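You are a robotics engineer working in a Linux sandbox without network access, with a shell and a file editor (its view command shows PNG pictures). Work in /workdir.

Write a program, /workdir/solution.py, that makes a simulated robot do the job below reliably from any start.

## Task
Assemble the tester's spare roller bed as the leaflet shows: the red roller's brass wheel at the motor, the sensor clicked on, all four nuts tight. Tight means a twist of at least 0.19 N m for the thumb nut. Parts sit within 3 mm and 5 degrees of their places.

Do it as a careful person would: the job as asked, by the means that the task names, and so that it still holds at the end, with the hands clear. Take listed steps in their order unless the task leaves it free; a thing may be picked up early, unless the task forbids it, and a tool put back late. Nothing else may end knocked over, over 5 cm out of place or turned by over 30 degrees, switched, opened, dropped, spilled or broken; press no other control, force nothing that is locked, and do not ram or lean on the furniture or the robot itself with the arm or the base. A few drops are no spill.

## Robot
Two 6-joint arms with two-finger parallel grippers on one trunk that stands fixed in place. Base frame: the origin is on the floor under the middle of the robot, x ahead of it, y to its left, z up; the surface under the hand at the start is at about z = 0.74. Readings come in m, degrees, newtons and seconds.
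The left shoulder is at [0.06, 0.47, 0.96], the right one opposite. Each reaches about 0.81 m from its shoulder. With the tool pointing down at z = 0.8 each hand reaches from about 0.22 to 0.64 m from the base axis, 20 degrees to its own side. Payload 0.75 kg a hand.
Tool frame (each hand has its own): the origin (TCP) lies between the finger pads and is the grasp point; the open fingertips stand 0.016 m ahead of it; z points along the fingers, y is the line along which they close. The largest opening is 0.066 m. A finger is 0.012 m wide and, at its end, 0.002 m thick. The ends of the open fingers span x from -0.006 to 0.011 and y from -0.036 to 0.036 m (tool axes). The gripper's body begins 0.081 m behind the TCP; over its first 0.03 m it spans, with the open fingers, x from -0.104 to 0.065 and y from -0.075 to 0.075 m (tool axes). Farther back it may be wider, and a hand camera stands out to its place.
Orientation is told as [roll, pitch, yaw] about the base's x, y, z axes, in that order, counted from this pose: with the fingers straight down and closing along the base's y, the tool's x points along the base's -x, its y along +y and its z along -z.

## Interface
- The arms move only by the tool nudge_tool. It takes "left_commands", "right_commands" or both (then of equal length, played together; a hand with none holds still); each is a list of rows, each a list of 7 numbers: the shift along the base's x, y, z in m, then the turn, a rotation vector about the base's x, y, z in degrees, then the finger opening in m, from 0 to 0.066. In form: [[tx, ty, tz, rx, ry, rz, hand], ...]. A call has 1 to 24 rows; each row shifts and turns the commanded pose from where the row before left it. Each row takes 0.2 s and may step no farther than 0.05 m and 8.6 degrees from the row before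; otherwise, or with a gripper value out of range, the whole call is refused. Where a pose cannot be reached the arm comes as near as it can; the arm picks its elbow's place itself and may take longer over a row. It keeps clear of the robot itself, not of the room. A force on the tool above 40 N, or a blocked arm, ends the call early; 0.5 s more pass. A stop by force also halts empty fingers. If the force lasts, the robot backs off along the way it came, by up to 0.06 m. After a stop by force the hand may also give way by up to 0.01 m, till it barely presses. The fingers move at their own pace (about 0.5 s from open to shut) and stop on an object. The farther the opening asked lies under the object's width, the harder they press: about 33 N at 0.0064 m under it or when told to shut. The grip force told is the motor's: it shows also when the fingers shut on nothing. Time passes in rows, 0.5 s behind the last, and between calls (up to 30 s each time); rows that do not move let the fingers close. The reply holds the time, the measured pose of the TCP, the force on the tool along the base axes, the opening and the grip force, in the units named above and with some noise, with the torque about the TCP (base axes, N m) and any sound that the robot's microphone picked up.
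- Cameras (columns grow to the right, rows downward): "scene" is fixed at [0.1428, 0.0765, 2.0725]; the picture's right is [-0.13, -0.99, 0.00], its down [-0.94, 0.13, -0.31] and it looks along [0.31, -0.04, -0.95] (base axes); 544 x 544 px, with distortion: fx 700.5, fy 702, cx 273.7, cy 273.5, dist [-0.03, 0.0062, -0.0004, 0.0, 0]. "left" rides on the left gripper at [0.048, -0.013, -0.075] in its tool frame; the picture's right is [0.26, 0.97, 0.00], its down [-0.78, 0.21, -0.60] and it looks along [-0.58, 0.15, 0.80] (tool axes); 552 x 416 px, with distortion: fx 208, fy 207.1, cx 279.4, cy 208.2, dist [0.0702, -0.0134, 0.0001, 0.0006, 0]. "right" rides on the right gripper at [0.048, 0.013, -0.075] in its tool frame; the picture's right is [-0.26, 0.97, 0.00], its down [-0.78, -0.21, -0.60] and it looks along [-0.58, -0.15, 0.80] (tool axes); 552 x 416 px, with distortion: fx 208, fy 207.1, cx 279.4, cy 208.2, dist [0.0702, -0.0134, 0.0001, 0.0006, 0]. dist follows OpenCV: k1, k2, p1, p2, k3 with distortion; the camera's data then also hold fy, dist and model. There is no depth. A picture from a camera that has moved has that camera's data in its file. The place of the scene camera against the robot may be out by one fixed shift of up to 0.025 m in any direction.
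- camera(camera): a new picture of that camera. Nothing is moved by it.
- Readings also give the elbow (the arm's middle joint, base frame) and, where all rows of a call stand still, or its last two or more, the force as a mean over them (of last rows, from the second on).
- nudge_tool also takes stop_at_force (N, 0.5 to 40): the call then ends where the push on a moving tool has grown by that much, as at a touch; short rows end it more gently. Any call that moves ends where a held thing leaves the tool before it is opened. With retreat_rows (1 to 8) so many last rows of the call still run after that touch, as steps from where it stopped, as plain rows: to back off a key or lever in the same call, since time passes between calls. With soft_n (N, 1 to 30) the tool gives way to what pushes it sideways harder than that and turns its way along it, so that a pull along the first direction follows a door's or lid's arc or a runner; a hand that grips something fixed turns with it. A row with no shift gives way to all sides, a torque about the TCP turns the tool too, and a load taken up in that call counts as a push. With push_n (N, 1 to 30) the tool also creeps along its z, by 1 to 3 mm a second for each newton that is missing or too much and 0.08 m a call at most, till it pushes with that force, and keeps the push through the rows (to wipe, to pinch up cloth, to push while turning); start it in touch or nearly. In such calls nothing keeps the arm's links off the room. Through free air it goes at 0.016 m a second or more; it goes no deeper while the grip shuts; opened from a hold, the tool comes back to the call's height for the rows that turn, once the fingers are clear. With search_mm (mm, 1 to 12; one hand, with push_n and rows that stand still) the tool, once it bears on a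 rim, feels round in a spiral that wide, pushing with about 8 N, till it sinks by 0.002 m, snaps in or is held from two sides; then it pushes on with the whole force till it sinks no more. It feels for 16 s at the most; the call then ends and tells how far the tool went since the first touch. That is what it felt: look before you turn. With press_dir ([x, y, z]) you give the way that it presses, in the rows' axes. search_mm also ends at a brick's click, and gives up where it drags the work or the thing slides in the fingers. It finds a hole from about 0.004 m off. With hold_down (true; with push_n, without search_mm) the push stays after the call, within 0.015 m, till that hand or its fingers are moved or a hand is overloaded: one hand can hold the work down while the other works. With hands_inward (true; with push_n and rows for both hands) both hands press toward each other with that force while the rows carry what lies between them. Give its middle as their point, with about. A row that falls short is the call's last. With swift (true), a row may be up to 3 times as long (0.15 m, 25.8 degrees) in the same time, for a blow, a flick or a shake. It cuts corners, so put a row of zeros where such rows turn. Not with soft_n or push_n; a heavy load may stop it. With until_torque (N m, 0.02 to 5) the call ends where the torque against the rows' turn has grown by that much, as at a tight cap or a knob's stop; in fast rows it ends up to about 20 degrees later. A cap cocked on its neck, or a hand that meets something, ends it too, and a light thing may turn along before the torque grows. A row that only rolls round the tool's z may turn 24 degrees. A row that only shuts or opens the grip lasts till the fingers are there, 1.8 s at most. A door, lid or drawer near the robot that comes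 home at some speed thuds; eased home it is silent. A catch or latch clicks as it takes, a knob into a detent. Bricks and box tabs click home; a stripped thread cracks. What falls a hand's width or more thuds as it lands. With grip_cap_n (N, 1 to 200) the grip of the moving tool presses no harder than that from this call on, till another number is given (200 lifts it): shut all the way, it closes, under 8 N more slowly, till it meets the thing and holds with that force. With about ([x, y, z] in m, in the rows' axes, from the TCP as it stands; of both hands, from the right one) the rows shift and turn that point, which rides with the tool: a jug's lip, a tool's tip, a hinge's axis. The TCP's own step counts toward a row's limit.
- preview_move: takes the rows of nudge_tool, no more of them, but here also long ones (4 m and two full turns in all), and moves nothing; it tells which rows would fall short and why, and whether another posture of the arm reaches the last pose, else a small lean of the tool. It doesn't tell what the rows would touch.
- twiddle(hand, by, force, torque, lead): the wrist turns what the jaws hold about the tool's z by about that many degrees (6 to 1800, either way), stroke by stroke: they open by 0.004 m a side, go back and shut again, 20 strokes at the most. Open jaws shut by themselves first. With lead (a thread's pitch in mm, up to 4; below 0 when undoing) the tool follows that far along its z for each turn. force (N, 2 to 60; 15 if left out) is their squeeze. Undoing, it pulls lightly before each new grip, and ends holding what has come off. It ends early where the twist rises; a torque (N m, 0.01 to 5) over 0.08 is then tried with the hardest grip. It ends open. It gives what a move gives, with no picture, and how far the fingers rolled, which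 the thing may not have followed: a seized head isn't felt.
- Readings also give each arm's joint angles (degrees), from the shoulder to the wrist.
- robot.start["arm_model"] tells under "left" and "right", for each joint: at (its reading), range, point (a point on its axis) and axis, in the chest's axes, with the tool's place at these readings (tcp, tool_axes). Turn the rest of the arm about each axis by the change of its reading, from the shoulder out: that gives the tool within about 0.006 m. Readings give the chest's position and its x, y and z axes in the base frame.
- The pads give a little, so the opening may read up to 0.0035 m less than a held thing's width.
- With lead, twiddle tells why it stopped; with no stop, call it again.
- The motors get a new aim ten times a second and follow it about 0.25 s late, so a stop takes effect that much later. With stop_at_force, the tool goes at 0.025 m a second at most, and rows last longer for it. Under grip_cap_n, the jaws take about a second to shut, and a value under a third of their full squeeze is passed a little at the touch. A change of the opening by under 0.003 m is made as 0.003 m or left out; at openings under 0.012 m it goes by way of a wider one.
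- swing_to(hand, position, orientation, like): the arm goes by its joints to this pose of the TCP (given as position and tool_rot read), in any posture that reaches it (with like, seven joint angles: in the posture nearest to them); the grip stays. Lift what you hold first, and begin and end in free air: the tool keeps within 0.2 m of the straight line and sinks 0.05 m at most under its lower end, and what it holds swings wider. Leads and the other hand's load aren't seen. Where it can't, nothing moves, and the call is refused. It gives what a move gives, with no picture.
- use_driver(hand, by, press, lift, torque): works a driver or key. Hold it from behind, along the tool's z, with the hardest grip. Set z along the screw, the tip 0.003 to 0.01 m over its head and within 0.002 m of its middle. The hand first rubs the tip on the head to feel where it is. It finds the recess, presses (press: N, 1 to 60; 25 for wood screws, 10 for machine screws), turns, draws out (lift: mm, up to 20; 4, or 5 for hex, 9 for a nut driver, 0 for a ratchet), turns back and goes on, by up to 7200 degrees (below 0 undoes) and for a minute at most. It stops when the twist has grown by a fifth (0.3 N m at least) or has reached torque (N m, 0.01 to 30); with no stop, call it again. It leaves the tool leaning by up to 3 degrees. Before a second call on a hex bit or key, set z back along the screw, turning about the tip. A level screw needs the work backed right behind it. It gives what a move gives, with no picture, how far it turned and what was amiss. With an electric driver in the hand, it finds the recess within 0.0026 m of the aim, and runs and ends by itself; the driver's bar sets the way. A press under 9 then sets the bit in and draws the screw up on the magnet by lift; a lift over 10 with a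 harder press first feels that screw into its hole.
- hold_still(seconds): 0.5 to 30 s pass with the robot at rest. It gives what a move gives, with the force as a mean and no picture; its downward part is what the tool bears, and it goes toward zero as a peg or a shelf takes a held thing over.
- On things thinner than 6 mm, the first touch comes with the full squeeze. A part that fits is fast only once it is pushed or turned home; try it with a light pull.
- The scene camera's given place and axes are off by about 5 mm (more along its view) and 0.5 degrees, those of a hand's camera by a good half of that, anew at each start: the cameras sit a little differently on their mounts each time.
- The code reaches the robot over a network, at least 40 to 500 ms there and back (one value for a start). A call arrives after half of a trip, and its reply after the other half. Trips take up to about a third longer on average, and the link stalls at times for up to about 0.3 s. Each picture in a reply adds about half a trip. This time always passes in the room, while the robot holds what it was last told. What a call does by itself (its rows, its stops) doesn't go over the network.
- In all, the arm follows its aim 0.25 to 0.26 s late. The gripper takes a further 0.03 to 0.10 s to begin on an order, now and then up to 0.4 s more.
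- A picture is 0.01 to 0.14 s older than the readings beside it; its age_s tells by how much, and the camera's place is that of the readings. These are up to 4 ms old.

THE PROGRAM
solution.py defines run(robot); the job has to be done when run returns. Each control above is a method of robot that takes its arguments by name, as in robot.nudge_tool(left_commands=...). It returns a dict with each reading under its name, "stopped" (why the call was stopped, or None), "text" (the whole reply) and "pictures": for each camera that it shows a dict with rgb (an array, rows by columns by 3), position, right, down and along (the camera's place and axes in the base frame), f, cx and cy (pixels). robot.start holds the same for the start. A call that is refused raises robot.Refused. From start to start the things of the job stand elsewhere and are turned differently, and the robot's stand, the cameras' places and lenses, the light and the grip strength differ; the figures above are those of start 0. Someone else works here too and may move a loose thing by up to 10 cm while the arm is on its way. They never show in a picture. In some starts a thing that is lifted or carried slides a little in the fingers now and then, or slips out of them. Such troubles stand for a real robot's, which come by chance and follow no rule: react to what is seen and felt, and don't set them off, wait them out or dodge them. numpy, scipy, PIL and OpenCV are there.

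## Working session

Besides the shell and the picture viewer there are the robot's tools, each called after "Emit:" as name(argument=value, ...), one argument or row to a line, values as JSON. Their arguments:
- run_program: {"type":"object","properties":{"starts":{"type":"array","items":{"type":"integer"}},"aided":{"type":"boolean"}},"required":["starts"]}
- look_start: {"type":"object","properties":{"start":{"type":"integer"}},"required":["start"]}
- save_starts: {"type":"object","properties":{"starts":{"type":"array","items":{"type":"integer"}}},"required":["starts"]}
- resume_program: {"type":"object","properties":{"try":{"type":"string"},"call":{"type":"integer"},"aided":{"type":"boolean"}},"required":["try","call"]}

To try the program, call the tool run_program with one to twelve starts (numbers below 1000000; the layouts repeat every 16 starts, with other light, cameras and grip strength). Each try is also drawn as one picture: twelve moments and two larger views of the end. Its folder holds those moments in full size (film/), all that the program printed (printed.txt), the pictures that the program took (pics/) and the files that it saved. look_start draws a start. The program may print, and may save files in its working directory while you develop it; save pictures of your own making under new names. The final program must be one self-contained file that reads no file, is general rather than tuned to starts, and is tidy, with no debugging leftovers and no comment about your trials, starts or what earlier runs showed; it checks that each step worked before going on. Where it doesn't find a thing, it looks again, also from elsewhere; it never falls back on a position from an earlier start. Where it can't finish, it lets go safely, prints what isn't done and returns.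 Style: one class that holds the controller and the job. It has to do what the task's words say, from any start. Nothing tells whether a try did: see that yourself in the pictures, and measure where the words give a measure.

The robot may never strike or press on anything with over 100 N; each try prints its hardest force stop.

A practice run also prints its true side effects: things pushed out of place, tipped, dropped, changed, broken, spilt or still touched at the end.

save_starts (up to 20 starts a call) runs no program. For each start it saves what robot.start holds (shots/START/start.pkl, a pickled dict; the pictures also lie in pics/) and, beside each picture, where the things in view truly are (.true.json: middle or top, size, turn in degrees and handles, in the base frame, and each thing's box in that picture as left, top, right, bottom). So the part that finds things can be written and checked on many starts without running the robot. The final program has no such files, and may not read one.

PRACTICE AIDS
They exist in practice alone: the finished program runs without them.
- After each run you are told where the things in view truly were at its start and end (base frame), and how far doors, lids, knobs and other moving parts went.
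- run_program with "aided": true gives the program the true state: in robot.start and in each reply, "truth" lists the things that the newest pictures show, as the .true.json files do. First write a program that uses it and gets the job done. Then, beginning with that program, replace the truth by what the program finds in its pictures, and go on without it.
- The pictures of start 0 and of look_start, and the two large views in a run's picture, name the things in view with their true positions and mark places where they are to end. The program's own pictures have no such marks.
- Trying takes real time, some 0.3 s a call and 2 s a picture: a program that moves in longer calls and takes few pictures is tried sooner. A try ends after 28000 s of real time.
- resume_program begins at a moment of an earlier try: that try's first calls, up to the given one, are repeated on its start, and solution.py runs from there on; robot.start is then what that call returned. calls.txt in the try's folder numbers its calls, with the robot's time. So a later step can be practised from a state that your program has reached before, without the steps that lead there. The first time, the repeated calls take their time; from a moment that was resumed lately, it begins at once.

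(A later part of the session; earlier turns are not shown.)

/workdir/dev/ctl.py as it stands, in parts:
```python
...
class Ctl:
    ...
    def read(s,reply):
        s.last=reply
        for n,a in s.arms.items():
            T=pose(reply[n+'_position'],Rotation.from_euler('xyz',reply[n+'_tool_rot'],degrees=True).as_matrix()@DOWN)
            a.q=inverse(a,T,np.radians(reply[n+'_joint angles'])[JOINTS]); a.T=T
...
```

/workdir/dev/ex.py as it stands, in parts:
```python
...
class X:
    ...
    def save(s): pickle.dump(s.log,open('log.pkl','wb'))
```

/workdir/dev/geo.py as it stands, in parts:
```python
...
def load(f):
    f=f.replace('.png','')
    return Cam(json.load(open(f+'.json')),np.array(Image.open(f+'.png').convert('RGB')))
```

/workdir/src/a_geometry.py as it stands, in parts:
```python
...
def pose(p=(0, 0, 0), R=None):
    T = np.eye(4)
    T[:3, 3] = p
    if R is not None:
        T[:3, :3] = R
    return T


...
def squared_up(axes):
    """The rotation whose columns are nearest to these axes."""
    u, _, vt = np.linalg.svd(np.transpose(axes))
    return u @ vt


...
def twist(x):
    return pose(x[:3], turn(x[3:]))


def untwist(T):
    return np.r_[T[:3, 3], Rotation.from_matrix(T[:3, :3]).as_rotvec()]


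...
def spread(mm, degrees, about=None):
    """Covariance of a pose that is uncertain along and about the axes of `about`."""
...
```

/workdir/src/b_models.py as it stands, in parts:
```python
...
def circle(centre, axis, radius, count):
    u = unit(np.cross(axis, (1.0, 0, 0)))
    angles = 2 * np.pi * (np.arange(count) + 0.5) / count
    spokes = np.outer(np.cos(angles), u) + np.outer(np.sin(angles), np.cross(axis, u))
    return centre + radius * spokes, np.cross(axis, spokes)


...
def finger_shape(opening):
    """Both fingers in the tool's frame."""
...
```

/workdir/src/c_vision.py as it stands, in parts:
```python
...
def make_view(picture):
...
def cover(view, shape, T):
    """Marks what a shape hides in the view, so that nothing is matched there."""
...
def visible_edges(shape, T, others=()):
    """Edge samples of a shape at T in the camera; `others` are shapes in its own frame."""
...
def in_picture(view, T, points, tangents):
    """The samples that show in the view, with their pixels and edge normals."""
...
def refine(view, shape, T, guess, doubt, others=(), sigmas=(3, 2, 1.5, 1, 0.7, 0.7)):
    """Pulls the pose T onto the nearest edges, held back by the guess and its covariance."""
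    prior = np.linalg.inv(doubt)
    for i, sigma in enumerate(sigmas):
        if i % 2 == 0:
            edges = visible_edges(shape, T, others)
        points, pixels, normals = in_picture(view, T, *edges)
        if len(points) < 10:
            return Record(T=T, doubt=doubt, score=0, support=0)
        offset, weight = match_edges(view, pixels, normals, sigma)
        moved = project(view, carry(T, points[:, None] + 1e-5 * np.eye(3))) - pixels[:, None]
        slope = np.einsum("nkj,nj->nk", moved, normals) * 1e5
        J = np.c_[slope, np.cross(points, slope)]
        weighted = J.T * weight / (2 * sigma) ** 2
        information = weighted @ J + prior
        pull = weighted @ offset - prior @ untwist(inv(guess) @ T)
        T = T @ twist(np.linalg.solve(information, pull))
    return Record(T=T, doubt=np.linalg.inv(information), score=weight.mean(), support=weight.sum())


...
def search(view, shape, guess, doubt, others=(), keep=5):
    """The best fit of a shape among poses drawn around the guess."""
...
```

View /workdir/start0/pics/000_scene.png

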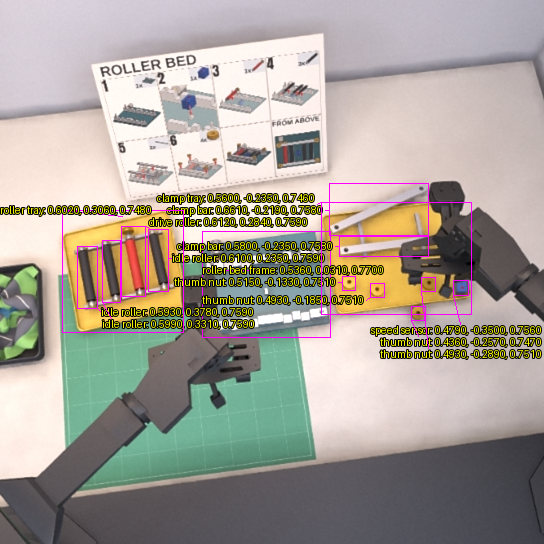

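```bash
cd /workdir && cat dev/lay.py dev/t15.py dev/mont.py dev/plot.py dev/t7.py; ls runs; ls runs/006_start2 runs/006_start2/pics; python3 dev/lay.py; ls pics
```

```text
import json,numpy as np,cv2,glob
from PIL import Image
def truth(st):
    t=json.load(open(f'shots/{st}/pics/000_scene.true.json')); return t if isinstance(t,list) else t.get('things',t)
def draw(tr,title='',extra=None):
    im=np.full((440,640,3),255,np.uint8); P=lambda x,y:np.stack([320-np.asarray(y)*520,440-(np.asarray(x)-0.02)*520],-1).astype(np.int32)
    for s in(1,-1): cv2.circle(im,tuple(P(0.06,0.47*s)),int(0.585*520),(200,200,200))
    cv2.line(im,tuple(P(0.178,1)),tuple(P(0.178,-1)),(0,0,0))
    def box(c,s,yaw,col):
        a=np.radians(yaw); R=np.array([[np.cos(a),-np.sin(a)],[np.sin(a),np.cos(a)]]); q=np.array([(1,1),(1,-1),(-1,-1),(-1,1)])*np.array(s[:2])/2@R.T+c[:2]
        cv2.polylines(im,[P(q[:,0],q[:,1])],True,col,1,cv2.LINE_AA); return R
    for o in tr:
        if 'size' not in o: continue
        n=o['name']; col=(200,160,0) if 'tray' in n else (0,0,255) if 'sensor' in n else (255,0,0) if 'drive' in n else (0,120,120) if 'frame' in n else (0,0,0)
        R=box(np.array(o['centre']),o['size'],o['yaw'],col)
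        if 'frame' in n:
            for p in[(98,61),(98,-61),(-98,61),(-98,-61),(-86,97)]:
                q=R@(np.array(p)-[0,18.5])*1e-3+o['centre'][:2]; cv2.circle(im,tuple(P(*q)),2 if p[1]!=97 else 6,col,-1)
    if extra: extra(im,P)
    cv2.putText(im,title,(4,14),0,.5,(255,0,255)); return im
if __name__=='__main__':
    ims=[draw(truth(s),str(s))[:,60:600] for s in range(16)]
    Image.fromarray(np.vstack([np.hstack(ims[i:i+4]) for i in range(0,16,4)])).save('pics/a.png')
import pickle,json
exec(''.join(open('/workdir/src/'+f).read() for f in('a_geometry.py','b_models.py','c_vision.py')))
from PIL import Image
ims=[]
for st in (0,1,3,6,7,9,10,11,13):
    s=pickle.load(open(f'shots/{st}/start.pkl','rb')); v=make_view(s['pictures']['scene'])
    x,y=np.meshgrid(0.8-np.arange(350)*0.002,0.62-np.arange(620)*0.002,indexing='ij')
    uv=project(v,carry(inv(v.T),np.stack([x,y,x*0+0.75],-1))); im=sample(v.rgb,uv)*is_free(v,uv)[...,None]; im[(np.abs(x-0.2)<0.001)|(np.abs(x-0.7)<0.001)]=(255,0,0); ims.append(im.astype(np.uint8))
Image.fromarray(np.vstack([np.hstack(ims[i:i+3]) for i in range(0,9,3)])).save('pics/a.png')
import sys
from PIL import Image, ImageDraw
def mont(files,out,cols=2,scale=1.5,crop=None):
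    ims=[Image.open(f).convert('RGB') for f in files]
    if crop: ims=[i.crop(crop) for i in ims]
    w=int(max(i.width for i in ims)*scale);h=int(max(i.height for i in ims)*scale)
    W=Image.new('RGB',(w*cols,h*((len(ims)+cols-1)//cols)))
    for k,i in enumerate(ims):
        i=i.resize((int(i.width*scale),int(i.height*scale)),Image.BICUBIC)
        ImageDraw.Draw(i).text((3,3),files[k].split('/')[-1],fill=(255,0,255))
        W.paste(i,((k%cols)*w,(k//cols)*h))
    W.save(out)
if __name__=='__main__':
    mont(sys.argv[4:],sys.argv[1],int(sys.argv[2]),float(sys.argv[3]))
import numpy as np, cv2
from PIL import Image
COL=[(220,0,0),(0,140,0),(0,0,220),(200,120,0),(150,0,150),(0,150,150)]
def panel(series,title='',w=600,h=260,x=None):
    im=np.full((h,w,3),255,np.uint8); a=np.concatenate([np.ravel(s) for s in series]); lo,hi=np.nanmin(a),np.nanmax(a); hi+=1e-9
    Y=lambda y:(h-12-(np.asarray(y)-lo)/(hi-lo)*(h-30))
    for t in np.linspace(lo,hi,5): cv2.line(im,(0,int(Y(t))),(w,int(Y(t))),(225,225,225)); cv2.putText(im,'%.2f'%t,(0,int(Y(t))),0,.4,(0,0,0))
    for k,s in enumerate(series):
        X=np.linspace(45,w-5,len(s)) if x is None else 45+(np.array(x)-min(x))/(max(x)-min(x))*(w-50)
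        P=np.c_[X,Y(s)].astype(np.int32); cv2.polylines(im,[P],False,COL[k%6],1,cv2.LINE_AA)
        for p in P: cv2.circle(im,tuple(p),2,COL[k%6],-1)
    cv2.putText(im,title,(60,12),0,.5,(0,0,0)); return im
def sheet(ps,cols,out='/workdir/pics/a.png'):
    ps=list(ps)
    while len(ps)%cols: ps.append(np.zeros_like(ps[0]))
    Image.fromarray(np.vstack([np.hstack(ps[i:i+cols]) for i in range(0,len(ps),cols)])).save(out)
import sys,pickle; sys.path.insert(0,'/workdir/dev')
from vis import *
from kin import rot_of
from PIL import Image
np.set_printoptions(precision=2,suppress=True,linewidth=220)
def nominal(h):
    s=1 if h=='right' else -1
    R=np.array([[-0.2588*s,0.9659,0],[-0.7754,-0.2078*s,-0.5963],[-0.576,-0.1543*s,0.8027]]).T
    u,_,vt=np.linalg.svd(R); return pose([0.048,0.013*s,-0.075],u@vt)
G=[]
for st in (2,5,11):
    log=pickle.load(open(f'runs/006_start{st}/log.pkl','rb'))
    for k,h in enumerate(('left','right')):
        G.append((st,h,[(make_view(r['pictures'][c]),l[c+'_grip_width']) for c,r,l in log[1+8*k:9+8*k]]))
Ms={'left':[],'right':[]}
for st in range(16):
    s=pickle.load(open(f'shots/{st}/start.pkl','rb'))
    for h in('left','right'):
        v=make_view(s['pictures'][h]); Ms[h].append(untwist(inv(nominal(h))@inv(pose(s[h+'_position'],rot_of(s[h+'_tool_rot'])))@v.T))
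        if st not in(2,5,11): G.append((st,h,[(v,0.066)]))
for h in Ms: print(h,np.mean(Ms[h],0)*1e3,np.std(Ms[h],0)*1e3)
PT=dict(A=(7.1,0.3,17.8),B=(-2.6,0,16.5),C=(.6,2,-0.8),D=(-18.5,7.3,-54.8),E=(8.1,5.5,-37.1),G=(-22,7.0,-46),Fo=(16.5,23.9,-31.5),W=(6.3,7.6,-54.7),B2=(-11.5,3.2,-12))
ED=[('A','B',.15,.85),('B','B2',.06,.95),('A','Fo',.04,.8),('C','E',.1,.9),('C','D',.1,.9),('W','D',.25,.9),('B2','G',.05,.95)]
K=list(PT); X=np.r_[np.ravel([PT[k] for k in K]),0,0,0,0]; X0=X.copy()
def edges(X,g):
    P=[];D=[]; Q=dict(zip(K,X[:-4].reshape(-1,3)))
    for s in(-1,1):
        for a,b,t0,t1 in ED:
            t=np.linspace(t0,t1,6 if b=='B' else 14); p=Q[a]+np.outer(t,Q[b]-Q[a]); d=(Q[b]-Q[a])*[1,s,1]
            P.append(p*[1,s,1]*1e-3+[s*X[-4]*1e-3,s*g/2*(1+X[-2]*.0),s*X[-3]*1e-3]); D+=[d/np.linalg.norm(d)]*len(t)
    return np.concatenate(P),np.array(D)
C=spread(2.5,.3); W=np.linalg.inv(C)
Ts=[inv(nominal(h)) for st,h,V in G]
# coarse start
for i,(st,h,V) in enumerate(G):
    best=None; rng=np.random.default_rng(0); v,g=V[0]; E=edge_maps(v,3); P,D=edges(X,g); T0=Ts[i]
    ok,uv,n=in_picture(v,T0,P,D); ch=np.rint(np.arctan2(n[:,1],n[:,0])*8/np.pi).astype(int)%8
    Z=rng.normal(size=(4000,3))*0.004; j=np.rint(project(v,move(T0,P+Z[:,None]))).astype(int)
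    sc=E[ch,np.clip(j[...,1],0,415),np.clip(j[...,0],0,551)].mean(1); Ts[i]=T0@pose(Z[sc.argmax()])
for sg in (3,3,2,2,1.5,1,1,1,.7,.7,.7):
    S=np.eye(len(X))*0.02; b=-(X-X0)*0.02; keep=[]; sc=[]
    for i,(st,h,V) in enumerate(G):
        T=Ts[i]; H=W*.25; g_=-W@untwist(nominal(h)@T)*.25; B=np.zeros((6,len(X)))
        for v,g in V:
            P,D=edges(X,g); ok,uv,n=in_picture(v,T,P,D)
            if g<0.03: ok&=np.tile(np.r_[np.ones(34),np.zeros(42),np.ones(14)],2)>0
            if g<0.015: continue
            r,w=match_edges(v,uv[ok],n[ok],sg); Jm=jacobian(v,T,P[ok],n[ok]); sc.append(w.mean())
            Gm=np.stack([((edges(X+0.01*e,g)[0]-P)[ok]*Jm[:,:3]).sum(1)/0.01 for e in np.eye(len(X))],1)
            H=H+Jm.T@(Jm*w[:,None]); g_=g_+Jm.T@(w*r); B+=Jm.T@(Gm*w[:,None]); S+=Gm.T@(Gm*w[:,None]); b+=Gm.T@(w*r)
        Hi=np.linalg.inv(H); S-=B.T@Hi@B; b-=B.T@Hi@g_; keep.append((Hi,g_,B))
    d=np.linalg.solve(S,b); X+=d
    for i,k in enumerate(keep): Ts[i]=Ts[i]@twist(k[0]@(k[1]-k[2]@d))
    print(sg,np.mean(sc),X[-4:])
for k,p in zip(K,X[:-4].reshape(-1,3)): print(k,p)
Er=np.array([untwist(inv(nominal(h))@inv(T)) for (st,h,V),T in zip(G,Ts)]); Er[:,:3]*=1e3; Er[:,3:]=np.degrees(Er[:,3:])
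for (st,h,V),e in list(zip(G,Er))[:12]: print(st,h,e)
print(Er.mean(0),Er.std(0))
ims=[]
for i,j in((0,0),(1,2),(3,0),(3,3)):
    v,g=G[i][2][j]; im=cv2.resize((np.clip(v.rgb/200,0,1)**.6*255).astype(np.uint8),None,fx=2,fy=2,interpolation=cv2.INTER_CUBIC)
    for p in project(v,move(Ts[i],edges(X,g)[0])): cv2.circle(im,tuple(np.rint(((p+.5)*2-.5)*16).astype(int)),20,(255,0,0),-1,cv2.LINE_AA,4)
    ims.append(im[240:])
Image.fromarray(np.vstack([np.hstack(ims[:2]),np.hstack(ims[2:])])).save('pics/a.png')
pickle.dump((X,[(st,h,T) for (st,h,V),T in zip(G,Ts)]),open('dev/fing.pkl','wb'))
002_start1
003_start0
004_start0
005_start14
005_start2
005_start5
006_start11
006_start2
006_start5
007_start2
007_start7
008_start2
009_start2
010_start12
010_start2
010_start7
runs/006_start2:
calls.txt
film
film.png
fr.pkl
log.pkl
pics
printed.txt
solution.py

runs/006_start2/pics:
000_left.json
000_left.png
000_right.json
000_right.png
000_scene.json
000_scene.png
004_scene.json
004_scene.png
008_left.json
008_left.png
010_left.json
010_left.png
012_left.json
012_left.png
015_left.json
015_left.png
017_left.json
017_left.png
020_left.json
020_left.png
022_left.json
022_left.png
025_left.json
025_left.png
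030_right.json
030_right.png
032_right.json
032_right.png
035_right.json
035_right.png
037_right.json
037_right.png
039_right.json
039_right.png
042_right.json
042_right.png
044_right.json
044_right.png
047_right.json
047_right.png
164_right.json
164_right.png
166_right.json
166_right.png
168_right.json
168_right.png
171_right.json
171_right.png
173_right.json
173_right.png
175_right.json
175_right.png
178_right.json
178_right.png
180_right.json
180_right.png
182_right.json
182_right.png
184_right.json
184_right.png
187_right.json
187_right.png
189_right.json
189_right.png
191_right.json
191_right.png
193_right.json
193_right.png
195_right.json
195_right.png
198_right.json
198_right.png
202_left.json
202_left.png
205_left.json
205_left.png
207_left.json
207_left.png
209_left.json
209_left.png
211_left.json
211_left.png
213_left.json
213_left.png
215_left.json
215_left.png
218_left.json
218_left.png
a.png
b.png
c.png
leaf.png
m0.png
m1.png
z009_left.png
z018_left.png
z020_left.png
```

```bash
cd /workdir && cat shots/0/pics/000_scene.true.json | python3 -c "
import json,sys
d=json.load(sys.stdin)
print(type(d))
for x in (d if isinstance(d,list) else d.get('things',d)): print(x)
"; cat dev/vis.py | head -60
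```

```text
<class 'dict'>
{'name': 'roller bed frame', 'centre': [0.536, 0.031, 0.77], 'size': [0.23, 0.193, 0.06], 'yaw': -90.0, 'tilt': 0, 'foot_top_z': [0.74, 0.8], 'box': [202, 231, 330, 337]}
{'name': 'drive roller', 'centre': [0.612, 0.284, 0.759], 'size': [0.025, 0.144, 0.025], 'yaw': -83.0, 'tilt': 7, 'foot_top_z': [0.745, 0.773], 'box': [121, 226, 145, 296]}
{'name': 'idle roller', 'centre': [0.593, 0.378, 0.759], 'size': [0.02, 0.128, 0.02], 'yaw': -83.0, 'tilt': 7, 'foot_top_z': [0.748, 0.77], 'box': [77, 246, 97, 308]}
{'name': 'idle roller', 'centre': [0.599, 0.331, 0.759], 'size': [0.02, 0.128, 0.02], 'yaw': -83.0, 'tilt': 7, 'foot_top_z': [0.748, 0.77], 'box': [102, 240, 120, 302]}
{'name': 'idle roller', 'centre': [0.61, 0.235, 0.759], 'size': [0.02, 0.128, 0.02], 'yaw': -83.0, 'tilt': 7, 'foot_top_z': [0.748, 0.77], 'box': [148, 229, 168, 291]}
{'name': 'clamp bar', 'centre': [0.58, -0.235, 0.758], 'size': [0.22, 0.016, 0.012], 'yaw': -90.0, 'tilt': 0, 'foot_top_z': [0.752, 0.764], 'box': [339, 236, 428, 256]}
{'name': 'clamp bar', 'centre': [0.661, -0.219, 0.758], 'size': [0.22, 0.016, 0.012], 'yaw': 108.0, 'tilt': 0, 'foot_top_z': [0.752, 0.764], 'box': [329, 183, 428, 235]}
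{'name': 'speed sensor', 'centre': [0.479, -0.35, 0.756], 'size': [0.02, 0.03, 0.024], 'yaw': -95.0, 'tilt': 0, 'foot_top_z': [0.744, 0.768], 'box': [453, 280, 468, 295]}
{'name': 'thumb nut', 'centre': [0.515, -0.133, 0.751], 'size': [0.026, 0.026, 0.015], 'yaw': 90.0, 'tilt': 0, 'foot_top_z': [0.744, 0.759], 'box': [342, 276, 355, 290]}
{'name': 'thumb nut', 'centre': [0.493, -0.185, 0.751], 'size': [0.026, 0.026, 0.015], 'yaw': 90.0, 'tilt': 0, 'foot_top_z': [0.744, 0.759], 'box': [370, 283, 384, 297]}
{'name': 'thumb nut', 'centre': [0.436, -0.257, 0.747], 'size': [0.026, 0.026, 0.015], 'yaw': -140.0, 'tilt': 0, 'foot_top_z': [0.74, 0.755], 'box': [411, 306, 425, 320]}
{'name': 'thumb nut', 'centre': [0.493, -0.289, 0.751], 'size': [0.026, 0.026, 0.015], 'yaw': 90.0, 'tilt': 0, 'foot_top_z': [0.744, 0.759], 'box': [421, 277, 435, 291]}
{'name': 'clamp tray', 'centre': [0.56, -0.235, 0.746], 'size': [0.27, 0.21, 0.012], 'yaw': -90.0, 'tilt': 0, 'foot_top_z': [0.74, 0.752], 'box': [321, 202, 471, 314]}
{'name': 'roller tray', 'centre': [0.602, 0.306, 0.748], 'size': [0.22, 0.21, 0.017], 'yaw': -83.0, 'tilt': 0, 'foot_top_z': [0.74, 0.757], 'box': [62, 210, 183, 332]}
import numpy as np, cv2
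from types import SimpleNamespace as NS
from scipy.spatial.transform import Rotation
from scipy.spatial import ConvexHull

def pose(p=(0,0,0), R=None):
    T=np.eye(4); T[:3,3]=p
    if R is not None: T[:3,:3]=R
    return T
def turn(v): return Rotation.from_rotvec(np.asarray(v,float)).as_matrix()
def yawed(a): return turn([0,0,a])
def inv(T): return pose(-T[:3,:3].T@T[:3,3],T[:3,:3].T)
def move(T,P): return np.asarray(P,float)@T[:3,:3].T+T[:3,3]
def twist(x): return pose(x[:3],turn(x[3:]))
def untwist(T): return np.r_[T[:3,3],Rotation.from_matrix(T[:3,:3]).as_rotvec()]
def skew(v): return np.array([[0,-v[2],v[1]],[v[2],0,-v[0]],[-v[1],v[0],0]])
def adjoint(T):
    A=np.zeros((6,6)); A[:3,:3]=A[3:,3:]=T[:3,:3]; A[:3,3:]=skew(T[:3,3])@T[:3,:3]; return A
def spread(mm,deg,T=None):
    C=np.diag(np.r_[np.broadcast_to(mm,3)*1e-3,np.radians(np.broadcast_to(deg,3))]**2)
    if T is None: return C
    A=adjoint(T); return A@C@A.T

def make_view(d):
    R=np.array([d['right'],d['down'],d['along']],float).T
    u,_,vt=np.linalg.svd(R)
    rgb=np.asarray(d['rgb'])
    img=cv2.GaussianBlur(np.sqrt(rgb.astype(np.float32)/255+0.02),(0,0),0.6)
    return NS(T=pose(d['position'],u@vt),rgb=rgb,img=img,f=np.array([d['f'],d.get('fy',d['f'])]),c=np.array([d['cx'],d['cy']]),
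              D=np.array(d.get('dist',[0]*5),float),free=np.ones(rgb.shape[:2],bool))
def project(v,P):
    z=np.maximum(P[...,2],1e-3); x=P[...,0]/z; y=P[...,1]/z; r=np.minimum(x*x+y*y,3.3); k1,k2,p1,p2,k3=v.D
    g=1+r*(k1+r*(k2+r*k3))
    return np.stack([x*g+2*p1*x*y+p2*(r+2*x*x),y*g+p1*(r+2*y*y)+2*p2*x*y],-1)*v.f+v.c
def rays(v,uv):
    K=np.array([[v.f[0],0,v.c[0]],[0,v.f[1],v.c[1]],[0,0,1]])
    n=cv2.undistortPointsIter(np.asarray(uv,float).reshape(-1,1,2),K,v.D,None,None,(3,30,1e-9))[:,0]
    return np.c_[n,np.ones(len(n))]
def sample(img,uv):
    uv=np.asarray(uv,np.float32)
    return cv2.remap(img,uv[...,0],uv[...,1],cv2.INTER_LINEAR,borderMode=cv2.BORDER_REPLICATE)
def is_free(v,uv):
    h,w=v.free.shape; i=np.rint(uv).astype(int)
    ok=(i[...,0]>2)&(i[...,0]<w-3)&(i[...,1]>2)&(i[...,1]<h-3)
    return ok&v.free[np.clip(i[...,1],0,h-1),np.clip(i[...,0],0,w-1)]

def new_model(step): return NS(step=step,P=[],T=[],solids=[],rods=[])
def add_line(m,a,b,n=None):
    a=np.array(a,float);b=np.array(b,float);L=np.linalg.norm(b-a); n=n or max(1,int(round(L/m.step)))
    m.P+=list(a+np.outer((np.arange(n)+.5)/n,b-a)); m.T+=[(b-a)/L]*n
def add_solid(m,pts):
    eq=ConvexHull(np.array(pts,float)).equations
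    m.solids.append(np.unique(np.round(eq,7),axis=0))
def add_prism(m,outline,shift,solid=True,bottom=True):
    A=np.array(outline,float);B=A+shift
    for i in range(len(A)):
        if bottom: add_line(m,A[i-1],A[i])
        add_line(m,B[i-1],B[i]);add_line(m,A[i],B[i])
    if solid: add_solid(m,np.r_[A,B])
def add_box(m,lo,hi,**k):
```

View /workdir/pics/a.png

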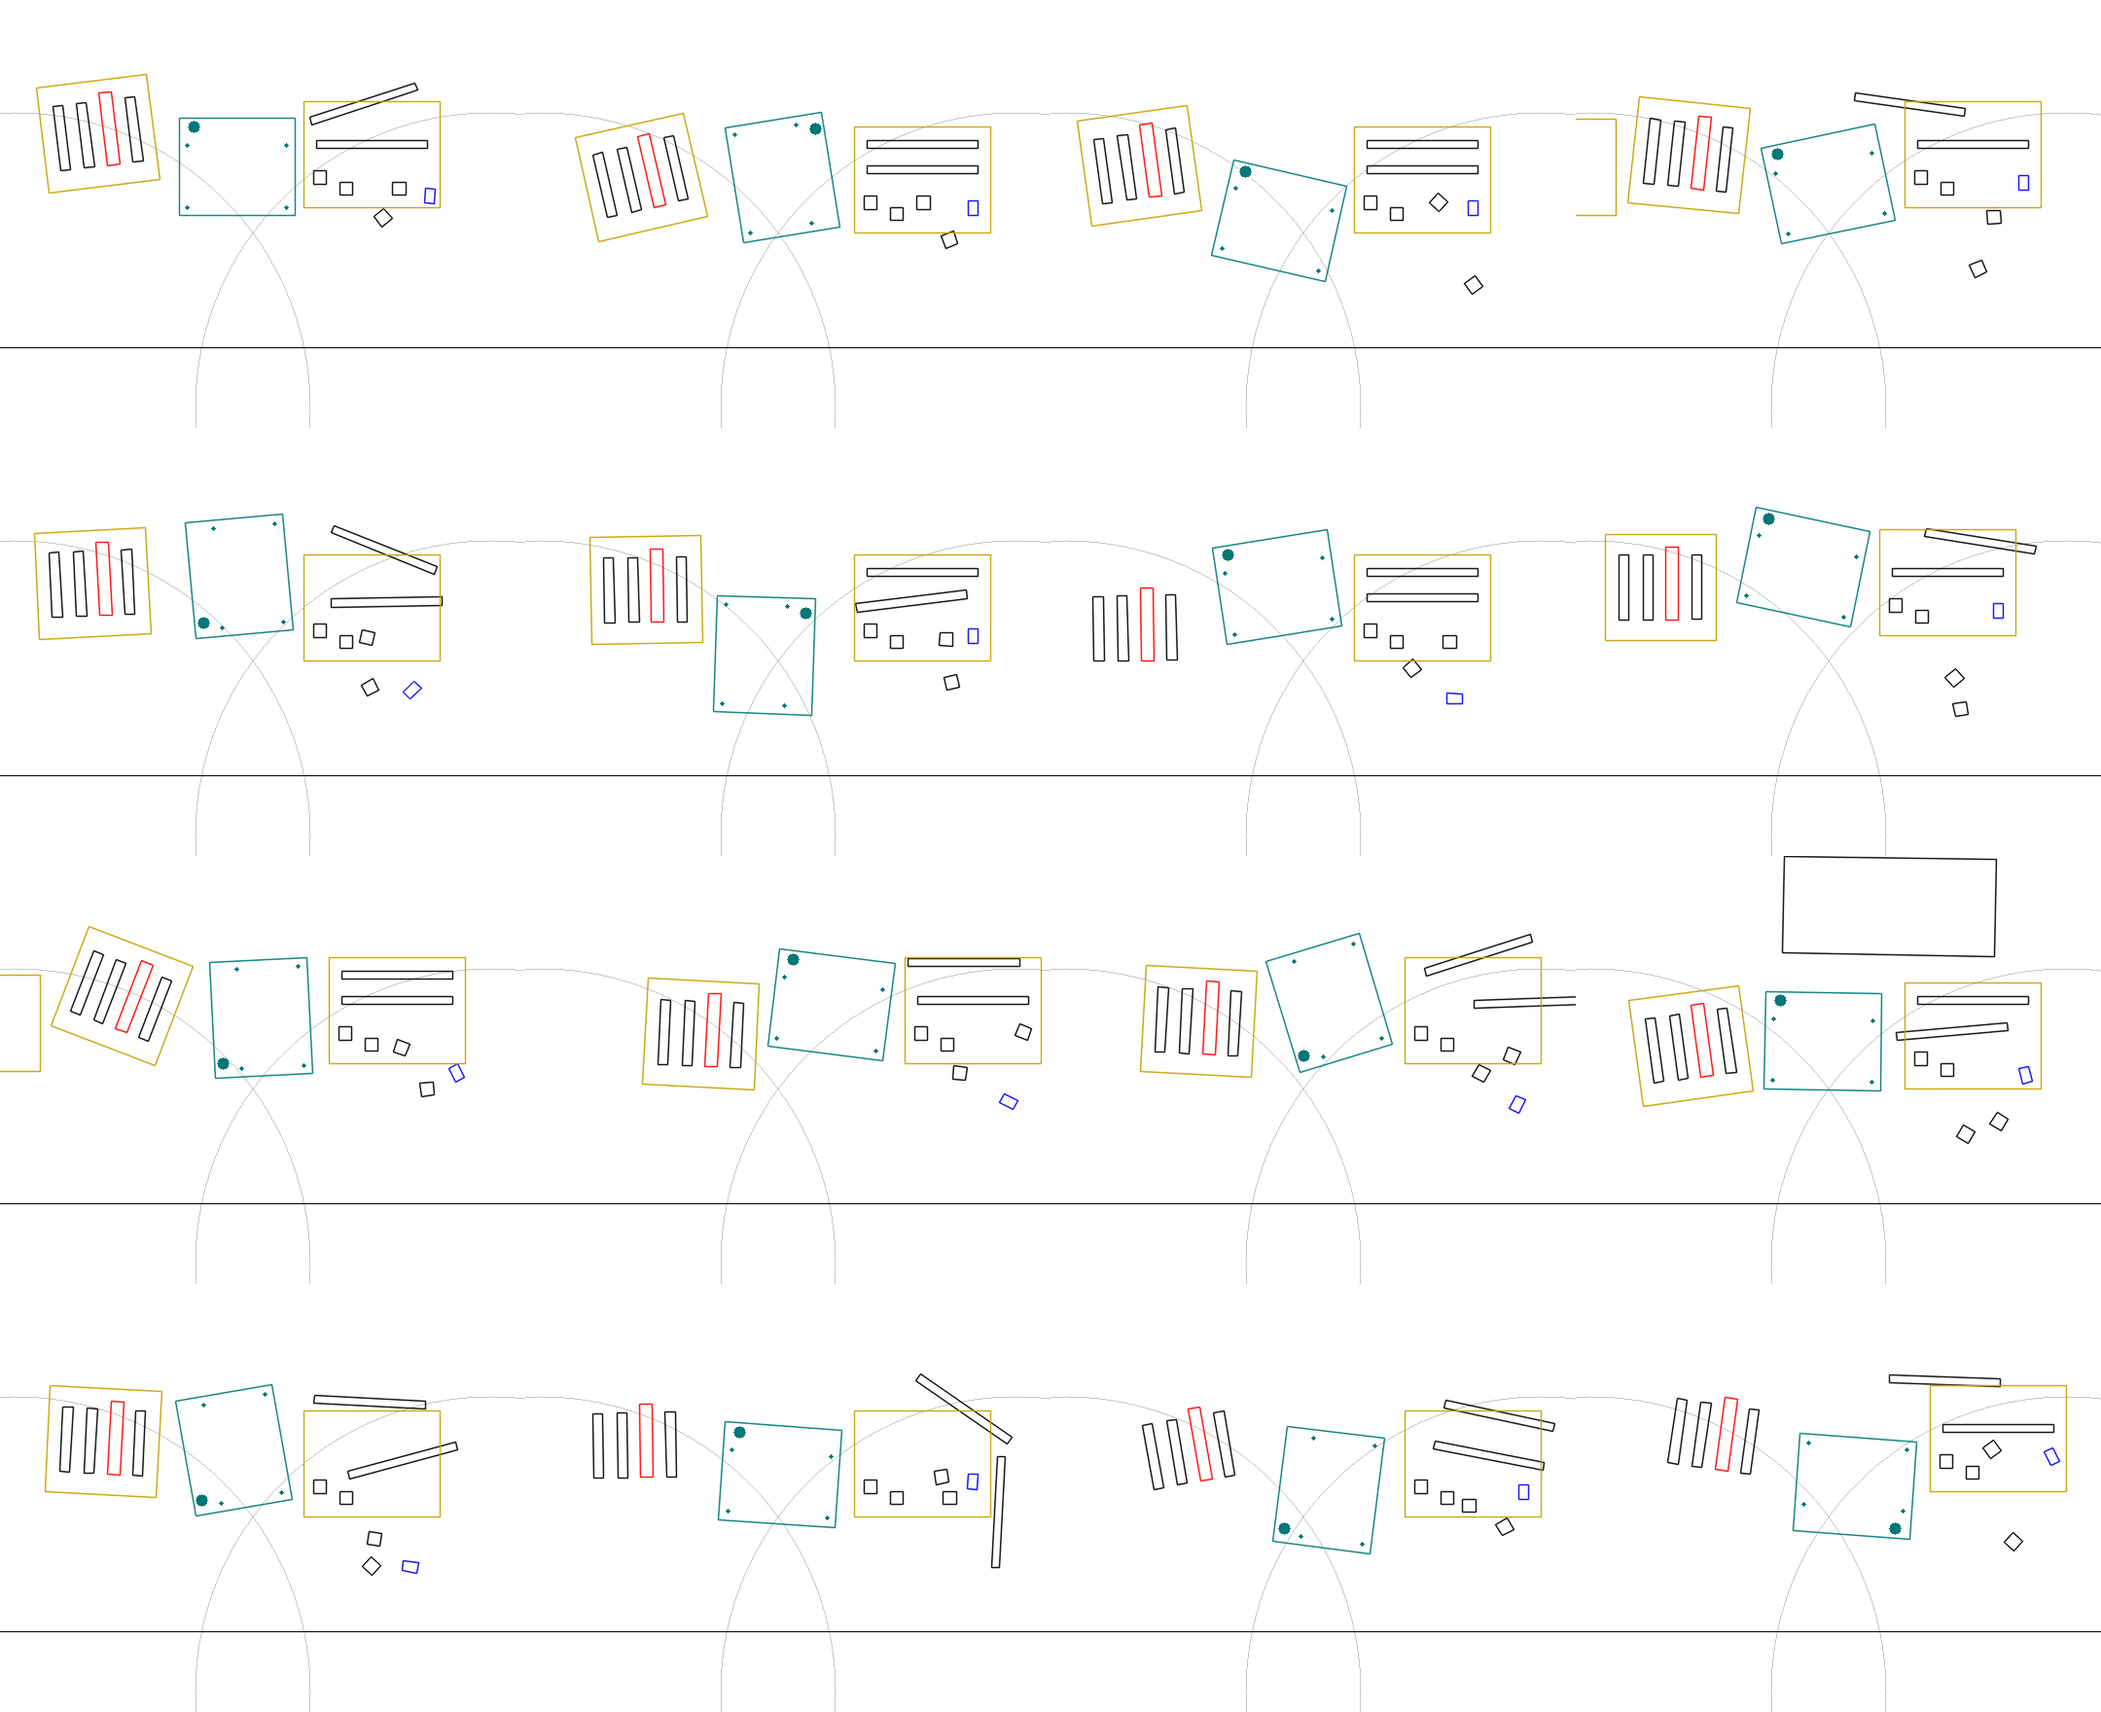

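View /workdir/runs/006_start2/pics/m0.png

```text
The path /workdir/runs/006_start2/pics/m0.png does not exist. Please provide a valid path.
```

```bash
cd /workdir && python3 - <<'E'
import re
p='src/c_vision.py'; s=open(p).read()
s=s.replace("""            return Record(T=T, doubt=doubt, score=0, support=0)""","""            return Record(T=T, information=0 * prior, score=0, support=0)""")
s=s.replace("""        information = weighted @ J + prior
        pull = weighted @ offset - prior @ untwist(inv(guess) @ T)
        T = T @ twist(np.linalg.solve(information, pull))
    return Record(T=T, doubt=np.linalg.inv(information), score=weight.mean(), support=weight.sum())""","""        pull = weighted @ offset - prior @ untwist(inv(guess) @ T)
        T = T @ twist(np.linalg.solve(weighted @ J + prior, pull))
    return Record(T=T, information=weighted @ J, score=weight.mean(), support=weight.sum())""")
open(p,'w').write(s)
E
cat > dev/lib.py <<'E'
import glob,pickle,json,time,sys,os
from PIL import Image
for _f in sorted(glob.glob('/workdir/src/[a-z]_*.py')): exec(compile(open(_f).read(),_f,'exec'))
np.set_printoptions(precision=2,suppress=True,linewidth=200)
def mmdeg(x): return np.r_[np.asarray(x[:3])*1e3,np.degrees(x[3:])]
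def overlay(view,items,scale=2,mask=True,gamma=0.75):
    im=(np.clip(view.rgb/230,0,1)**gamma*255).astype(np.uint8)
    im=cv2.resize(im,None,fx=scale,fy=scale,interpolation=cv2.INTER_CUBIC)
    if mask:
        m=cv2.resize(view.free.astype(np.uint8),None,fx=scale,fy=scale,interpolation=cv2.INTER_NEAREST)
        im[cv2.morphologyEx(m,cv2.MORPH_GRADIENT,np.ones((2,2),np.uint8))>0]=(255,255,0)
    for it in items:
        shape,T,col=it[:3]; others=it[3] if len(it)>3 else ()
        for p in in_picture(view,T,*visible_edges(shape,T,others))[1]:
            cv2.circle(im,tuple(np.rint(((p+.5)*scale-.5)*16).astype(int)),int(8*scale),col,-1,cv2.LINE_AA,4)
    return im
def sheet(ims,cols,out='/workdir/pics/a.png'):
    ims=list(ims); h=max(i.shape[0] for i in ims); w=max(i.shape[1] for i in ims)
    ims=[np.pad(i,((0,h-i.shape[0]),(0,w-i.shape[1]),(0,0))) for i in ims]
    while len(ims)%cols: ims.append(np.zeros_like(ims[0]))
    Image.fromarray(np.vstack([np.hstack(ims[i:i+cols]) for i in range(0,len(ims),cols)])).save(out)
def load_picture(path):
    d=json.load(open(path[:-4]+'.json')); d['rgb']=np.array(Image.open(path).convert('RGB')); return d
E
cat > dev/u1.py <<'E'
exec(open('/workdir/dev/lib.py').read())
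def nominal(h):
    s=1 if h=='left' else -1
    return pose([0.0484,-0.013*s,-0.0741],squared_up([[0.2588*s,0.9659,0],[-0.7754,0.2078*s,-0.5963],[-0.576,0.1543*s,0.8027]]))
old={(st,h):T for st,h,T in pickle.load(open('dev/fing.pkl','rb'))[1]}
F=finger_shape(0.066); ims=[]
for st in range(16):
    s=pickle.load(open(f'shots/{st}/start.pkl','rb'))
    for h in('left','right'):
        v=make_view(s['pictures'][h]); t=time.time()
        f=search(v,F,inv(nominal(h)),spread(3,.3,nominal(h)))
        print(st,h,'%.2f %.0f'%(f.score,f.support),mmdeg(untwist(inv(nominal(h))@inv(f.T))),mmdeg(untwist(inv(old[st,h])@f.T)),'%.2f'%(time.time()-t))
        if st in(0,3):
            im=overlay(v,[(F,f.T,(255,0,0))]); cover(v,F,f.T); ims.append(np.maximum(im,overlay(v,[])))
sheet(ims,2)
E
python3 dev/u1.py; cat runs/006_start2/pics/008_left.json
```

```text
0 left 0.91 113 [ 1.41  0.74 -1.27  0.06 -0.11  0.02] [-1.45  0.07 -0.03  0.01  0.01  0.05] 0.36
0 right 0.89 111 [ 1.68 -0.99  1.96  0.21  0.18  0.09] [-1.45 -0.01 -0.07 -0.17  0.01 -0.15] 0.28
1 left 0.92 114 [ 0.71 -0.02 -4.72 -0.16  0.04  0.13] [-1.47  0.06 -0.02 -0.06 -0.09  0.02] 0.22
1 right 0.93 115 [ 1.05  2.28 -2.39 -0.09  0.03 -0.05] [-1.47  0.04 -0.03 -0.05 -0.01 -0.02] 0.20
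2 left 0.90 112 [ 0.47  0.8  -1.64 -0.18 -0.08  0.12] [-1.48  0.11 -0.03  0.03 -0.09  0.12] 0.19
2 right 0.92 114 [-1.31  2.49 -2.28 -0.01  0.    0.22] [-1.45  0.02 -0.04 -0.09  0.01 -0.04] 0.20
3 left 0.91 113 [ 1.36 -2.63 -3.54 -0.18  0.14  0.22] [-1.47  0.05 -0.01 -0.14 -0.08 -0.02] 0.20
3 right 0.93 116 [ 0.01  0.66 -1.27  0.32 -0.01  0.1 ] [-1.39  0.04 -0.06 -0.08  0.18 -0.02] 0.19
4 left 0.92 115 [ 4.21  0.51 -7.07 -0.11  0.19  0.35] [-1.45  0.07 -0.03 -0.12 -0.    0.  ] 0.21
4 right 0.92 115 [-2.8  -0.42  2.06  0.07 -0.16 -0.1 ] [-1.43  0.02 -0.05 -0.07  0.08 -0.05] 0.20
5 left 0.90 112 [ 3.61  0.35 -4.02  0.02  0.15 -0.12] [-1.41  0.06 -0.05 -0.08  0.09 -0.03] 0.19
5 right 0.94 116 [-3.03 -0.57 -7.14 -0.11 -0.04 -0.12] [-1.46 -0.   -0.04 -0.03 -0.11 -0.06] 0.23
6 left 0.91 112 [ 0.12 -1.19 -1.51  0.07  0.11  0.22] [-1.45  0.04 -0.02 -0.1   0.04 -0.03] 0.19
6 right 0.93 115 [ 0.95  1.11 -5.87 -0.01  0.09  0.06] [-1.47  0.03 -0.06 -0.14 -0.06 -0.07] 0.20
7 left 0.85 103 [ 3.94 -0.92  5.14 -0.01  0.02  0.28] [-1.5   0.09 -0.01 -0.03 -0.1   0.09] 0.23
7 right 0.92 114 [-1.75  1.73  2.31  0.23  0.03 -0.07] [-1.42 -0.02 -0.07 -0.15  0.12 -0.12] 0.20
8 left 0.89 111 [-3.57 -0.58  2.92 -0.04 -0.14  0.37] [-1.38  0.08 -0.33 -0.03  0.03  0.12] 0.21
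8 right 0.88 109 [ 1.27  2.45  3.28 -0.2  -0.04  0.12] [-1.54  0.04 -0.02 -0.04 -0.18  0.02] 0.20
9 left 0.73 91 [-0.77  0.88  1.5  -0.02  0.15  0.28] [-1.55  0.02  0.33 -0.16  0.03 -0.09] 0.19
9 right 0.88 109 [-0.08  2.26  1.46 -0.05 -0.   -0.3 ] [-1.46 -0.01 -0.07 -0.1   0.02 -0.11] 0.20
10 left 0.87 108 [1.07 1.92 3.72 0.1  0.02 0.09] [-1.44  0.04 -0.03 -0.09  0.07 -0.03] 0.21
10 right 0.92 115 [-1.77 -3.4  -0.34  0.08  0.02 -0.09] [-1.46  0.01 -0.04 -0.12 -0.05 -0.1 ] 0.20
11 left 0.90 112 [ 1.65 -2.13 -2.75  0.04  0.06  0.14] [-1.35  0.07 -0.08 -0.05  0.02  0.02] 0.20
11 right 0.94 117 [-1.86 -2.15  0.9   0.   -0.03 -0.17] [-1.38 -0.02 -0.08 -0.13 -0.03 -0.17] 0.28
12 left 0.93 115 [-0.15 -2.06  0.5  -0.08  0.01  0.19] [-1.47  0.05 -0.02 -0.08 -0.05  0.  ] 0.22
12 right 0.81 101 [-1.22 -0.64  0.9   0.09 -0.11  0.16] [-1.46  0.01  0.01 -0.01 -0.01 -0.01] 0.18
13 left 0.78 97 [-0.56  0.05 -1.85  0.01  0.01  0.17] [-1.37  0.01 -0.43  0.01 -0.01  0.07] 0.21
13 right 0.91 113 [-0.62 -0.91 -2.48 -0.21  0.01 -0.  ] [-1.49  0.03 -0.03 -0.02 -0.08 -0.01] 0.19
14 left 0.92 114 [ 0.57 -1.91 -4.18 -0.08  0.01 -0.06] [-1.48  0.03 -0.01 -0.1  -0.05 -0.07] 0.20
14 right 0.95 118 [ 0.48 -1.22 -6.66 -0.02  0.   -0.12] [-1.44  0.01 -0.05 -0.04 -0.01 -0.05] 0.21
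15 left 0.88 109 [ 3.13  0.19  1.3  -0.07  0.26  0.07] [-1.46  0.02 -0.02 -0.15  0.   -0.11] 0.20
15 right 0.95 118 [ 1.64 -4.08 -4.92  0.04  0.05  0.06] [-1.47  0.05 -0.03 -0.05 -0.02  0.01] 0.22
{"position": [0.2469, 0.1411, 0.9505], "right": [-0.2427, 0.9661, 0.0876], "down": [0.9328, 0.2076, 0.2946], "along": [0.2664, 0.1532, -0.9516], "f": 208.0, "cx": 279.4, "cy": 208.2, "fy": 207.1, "dist": [0.0702, -0.0134, 0.0001, 0.0006, 0], "model": "radial", "age_s": 0.05}
```

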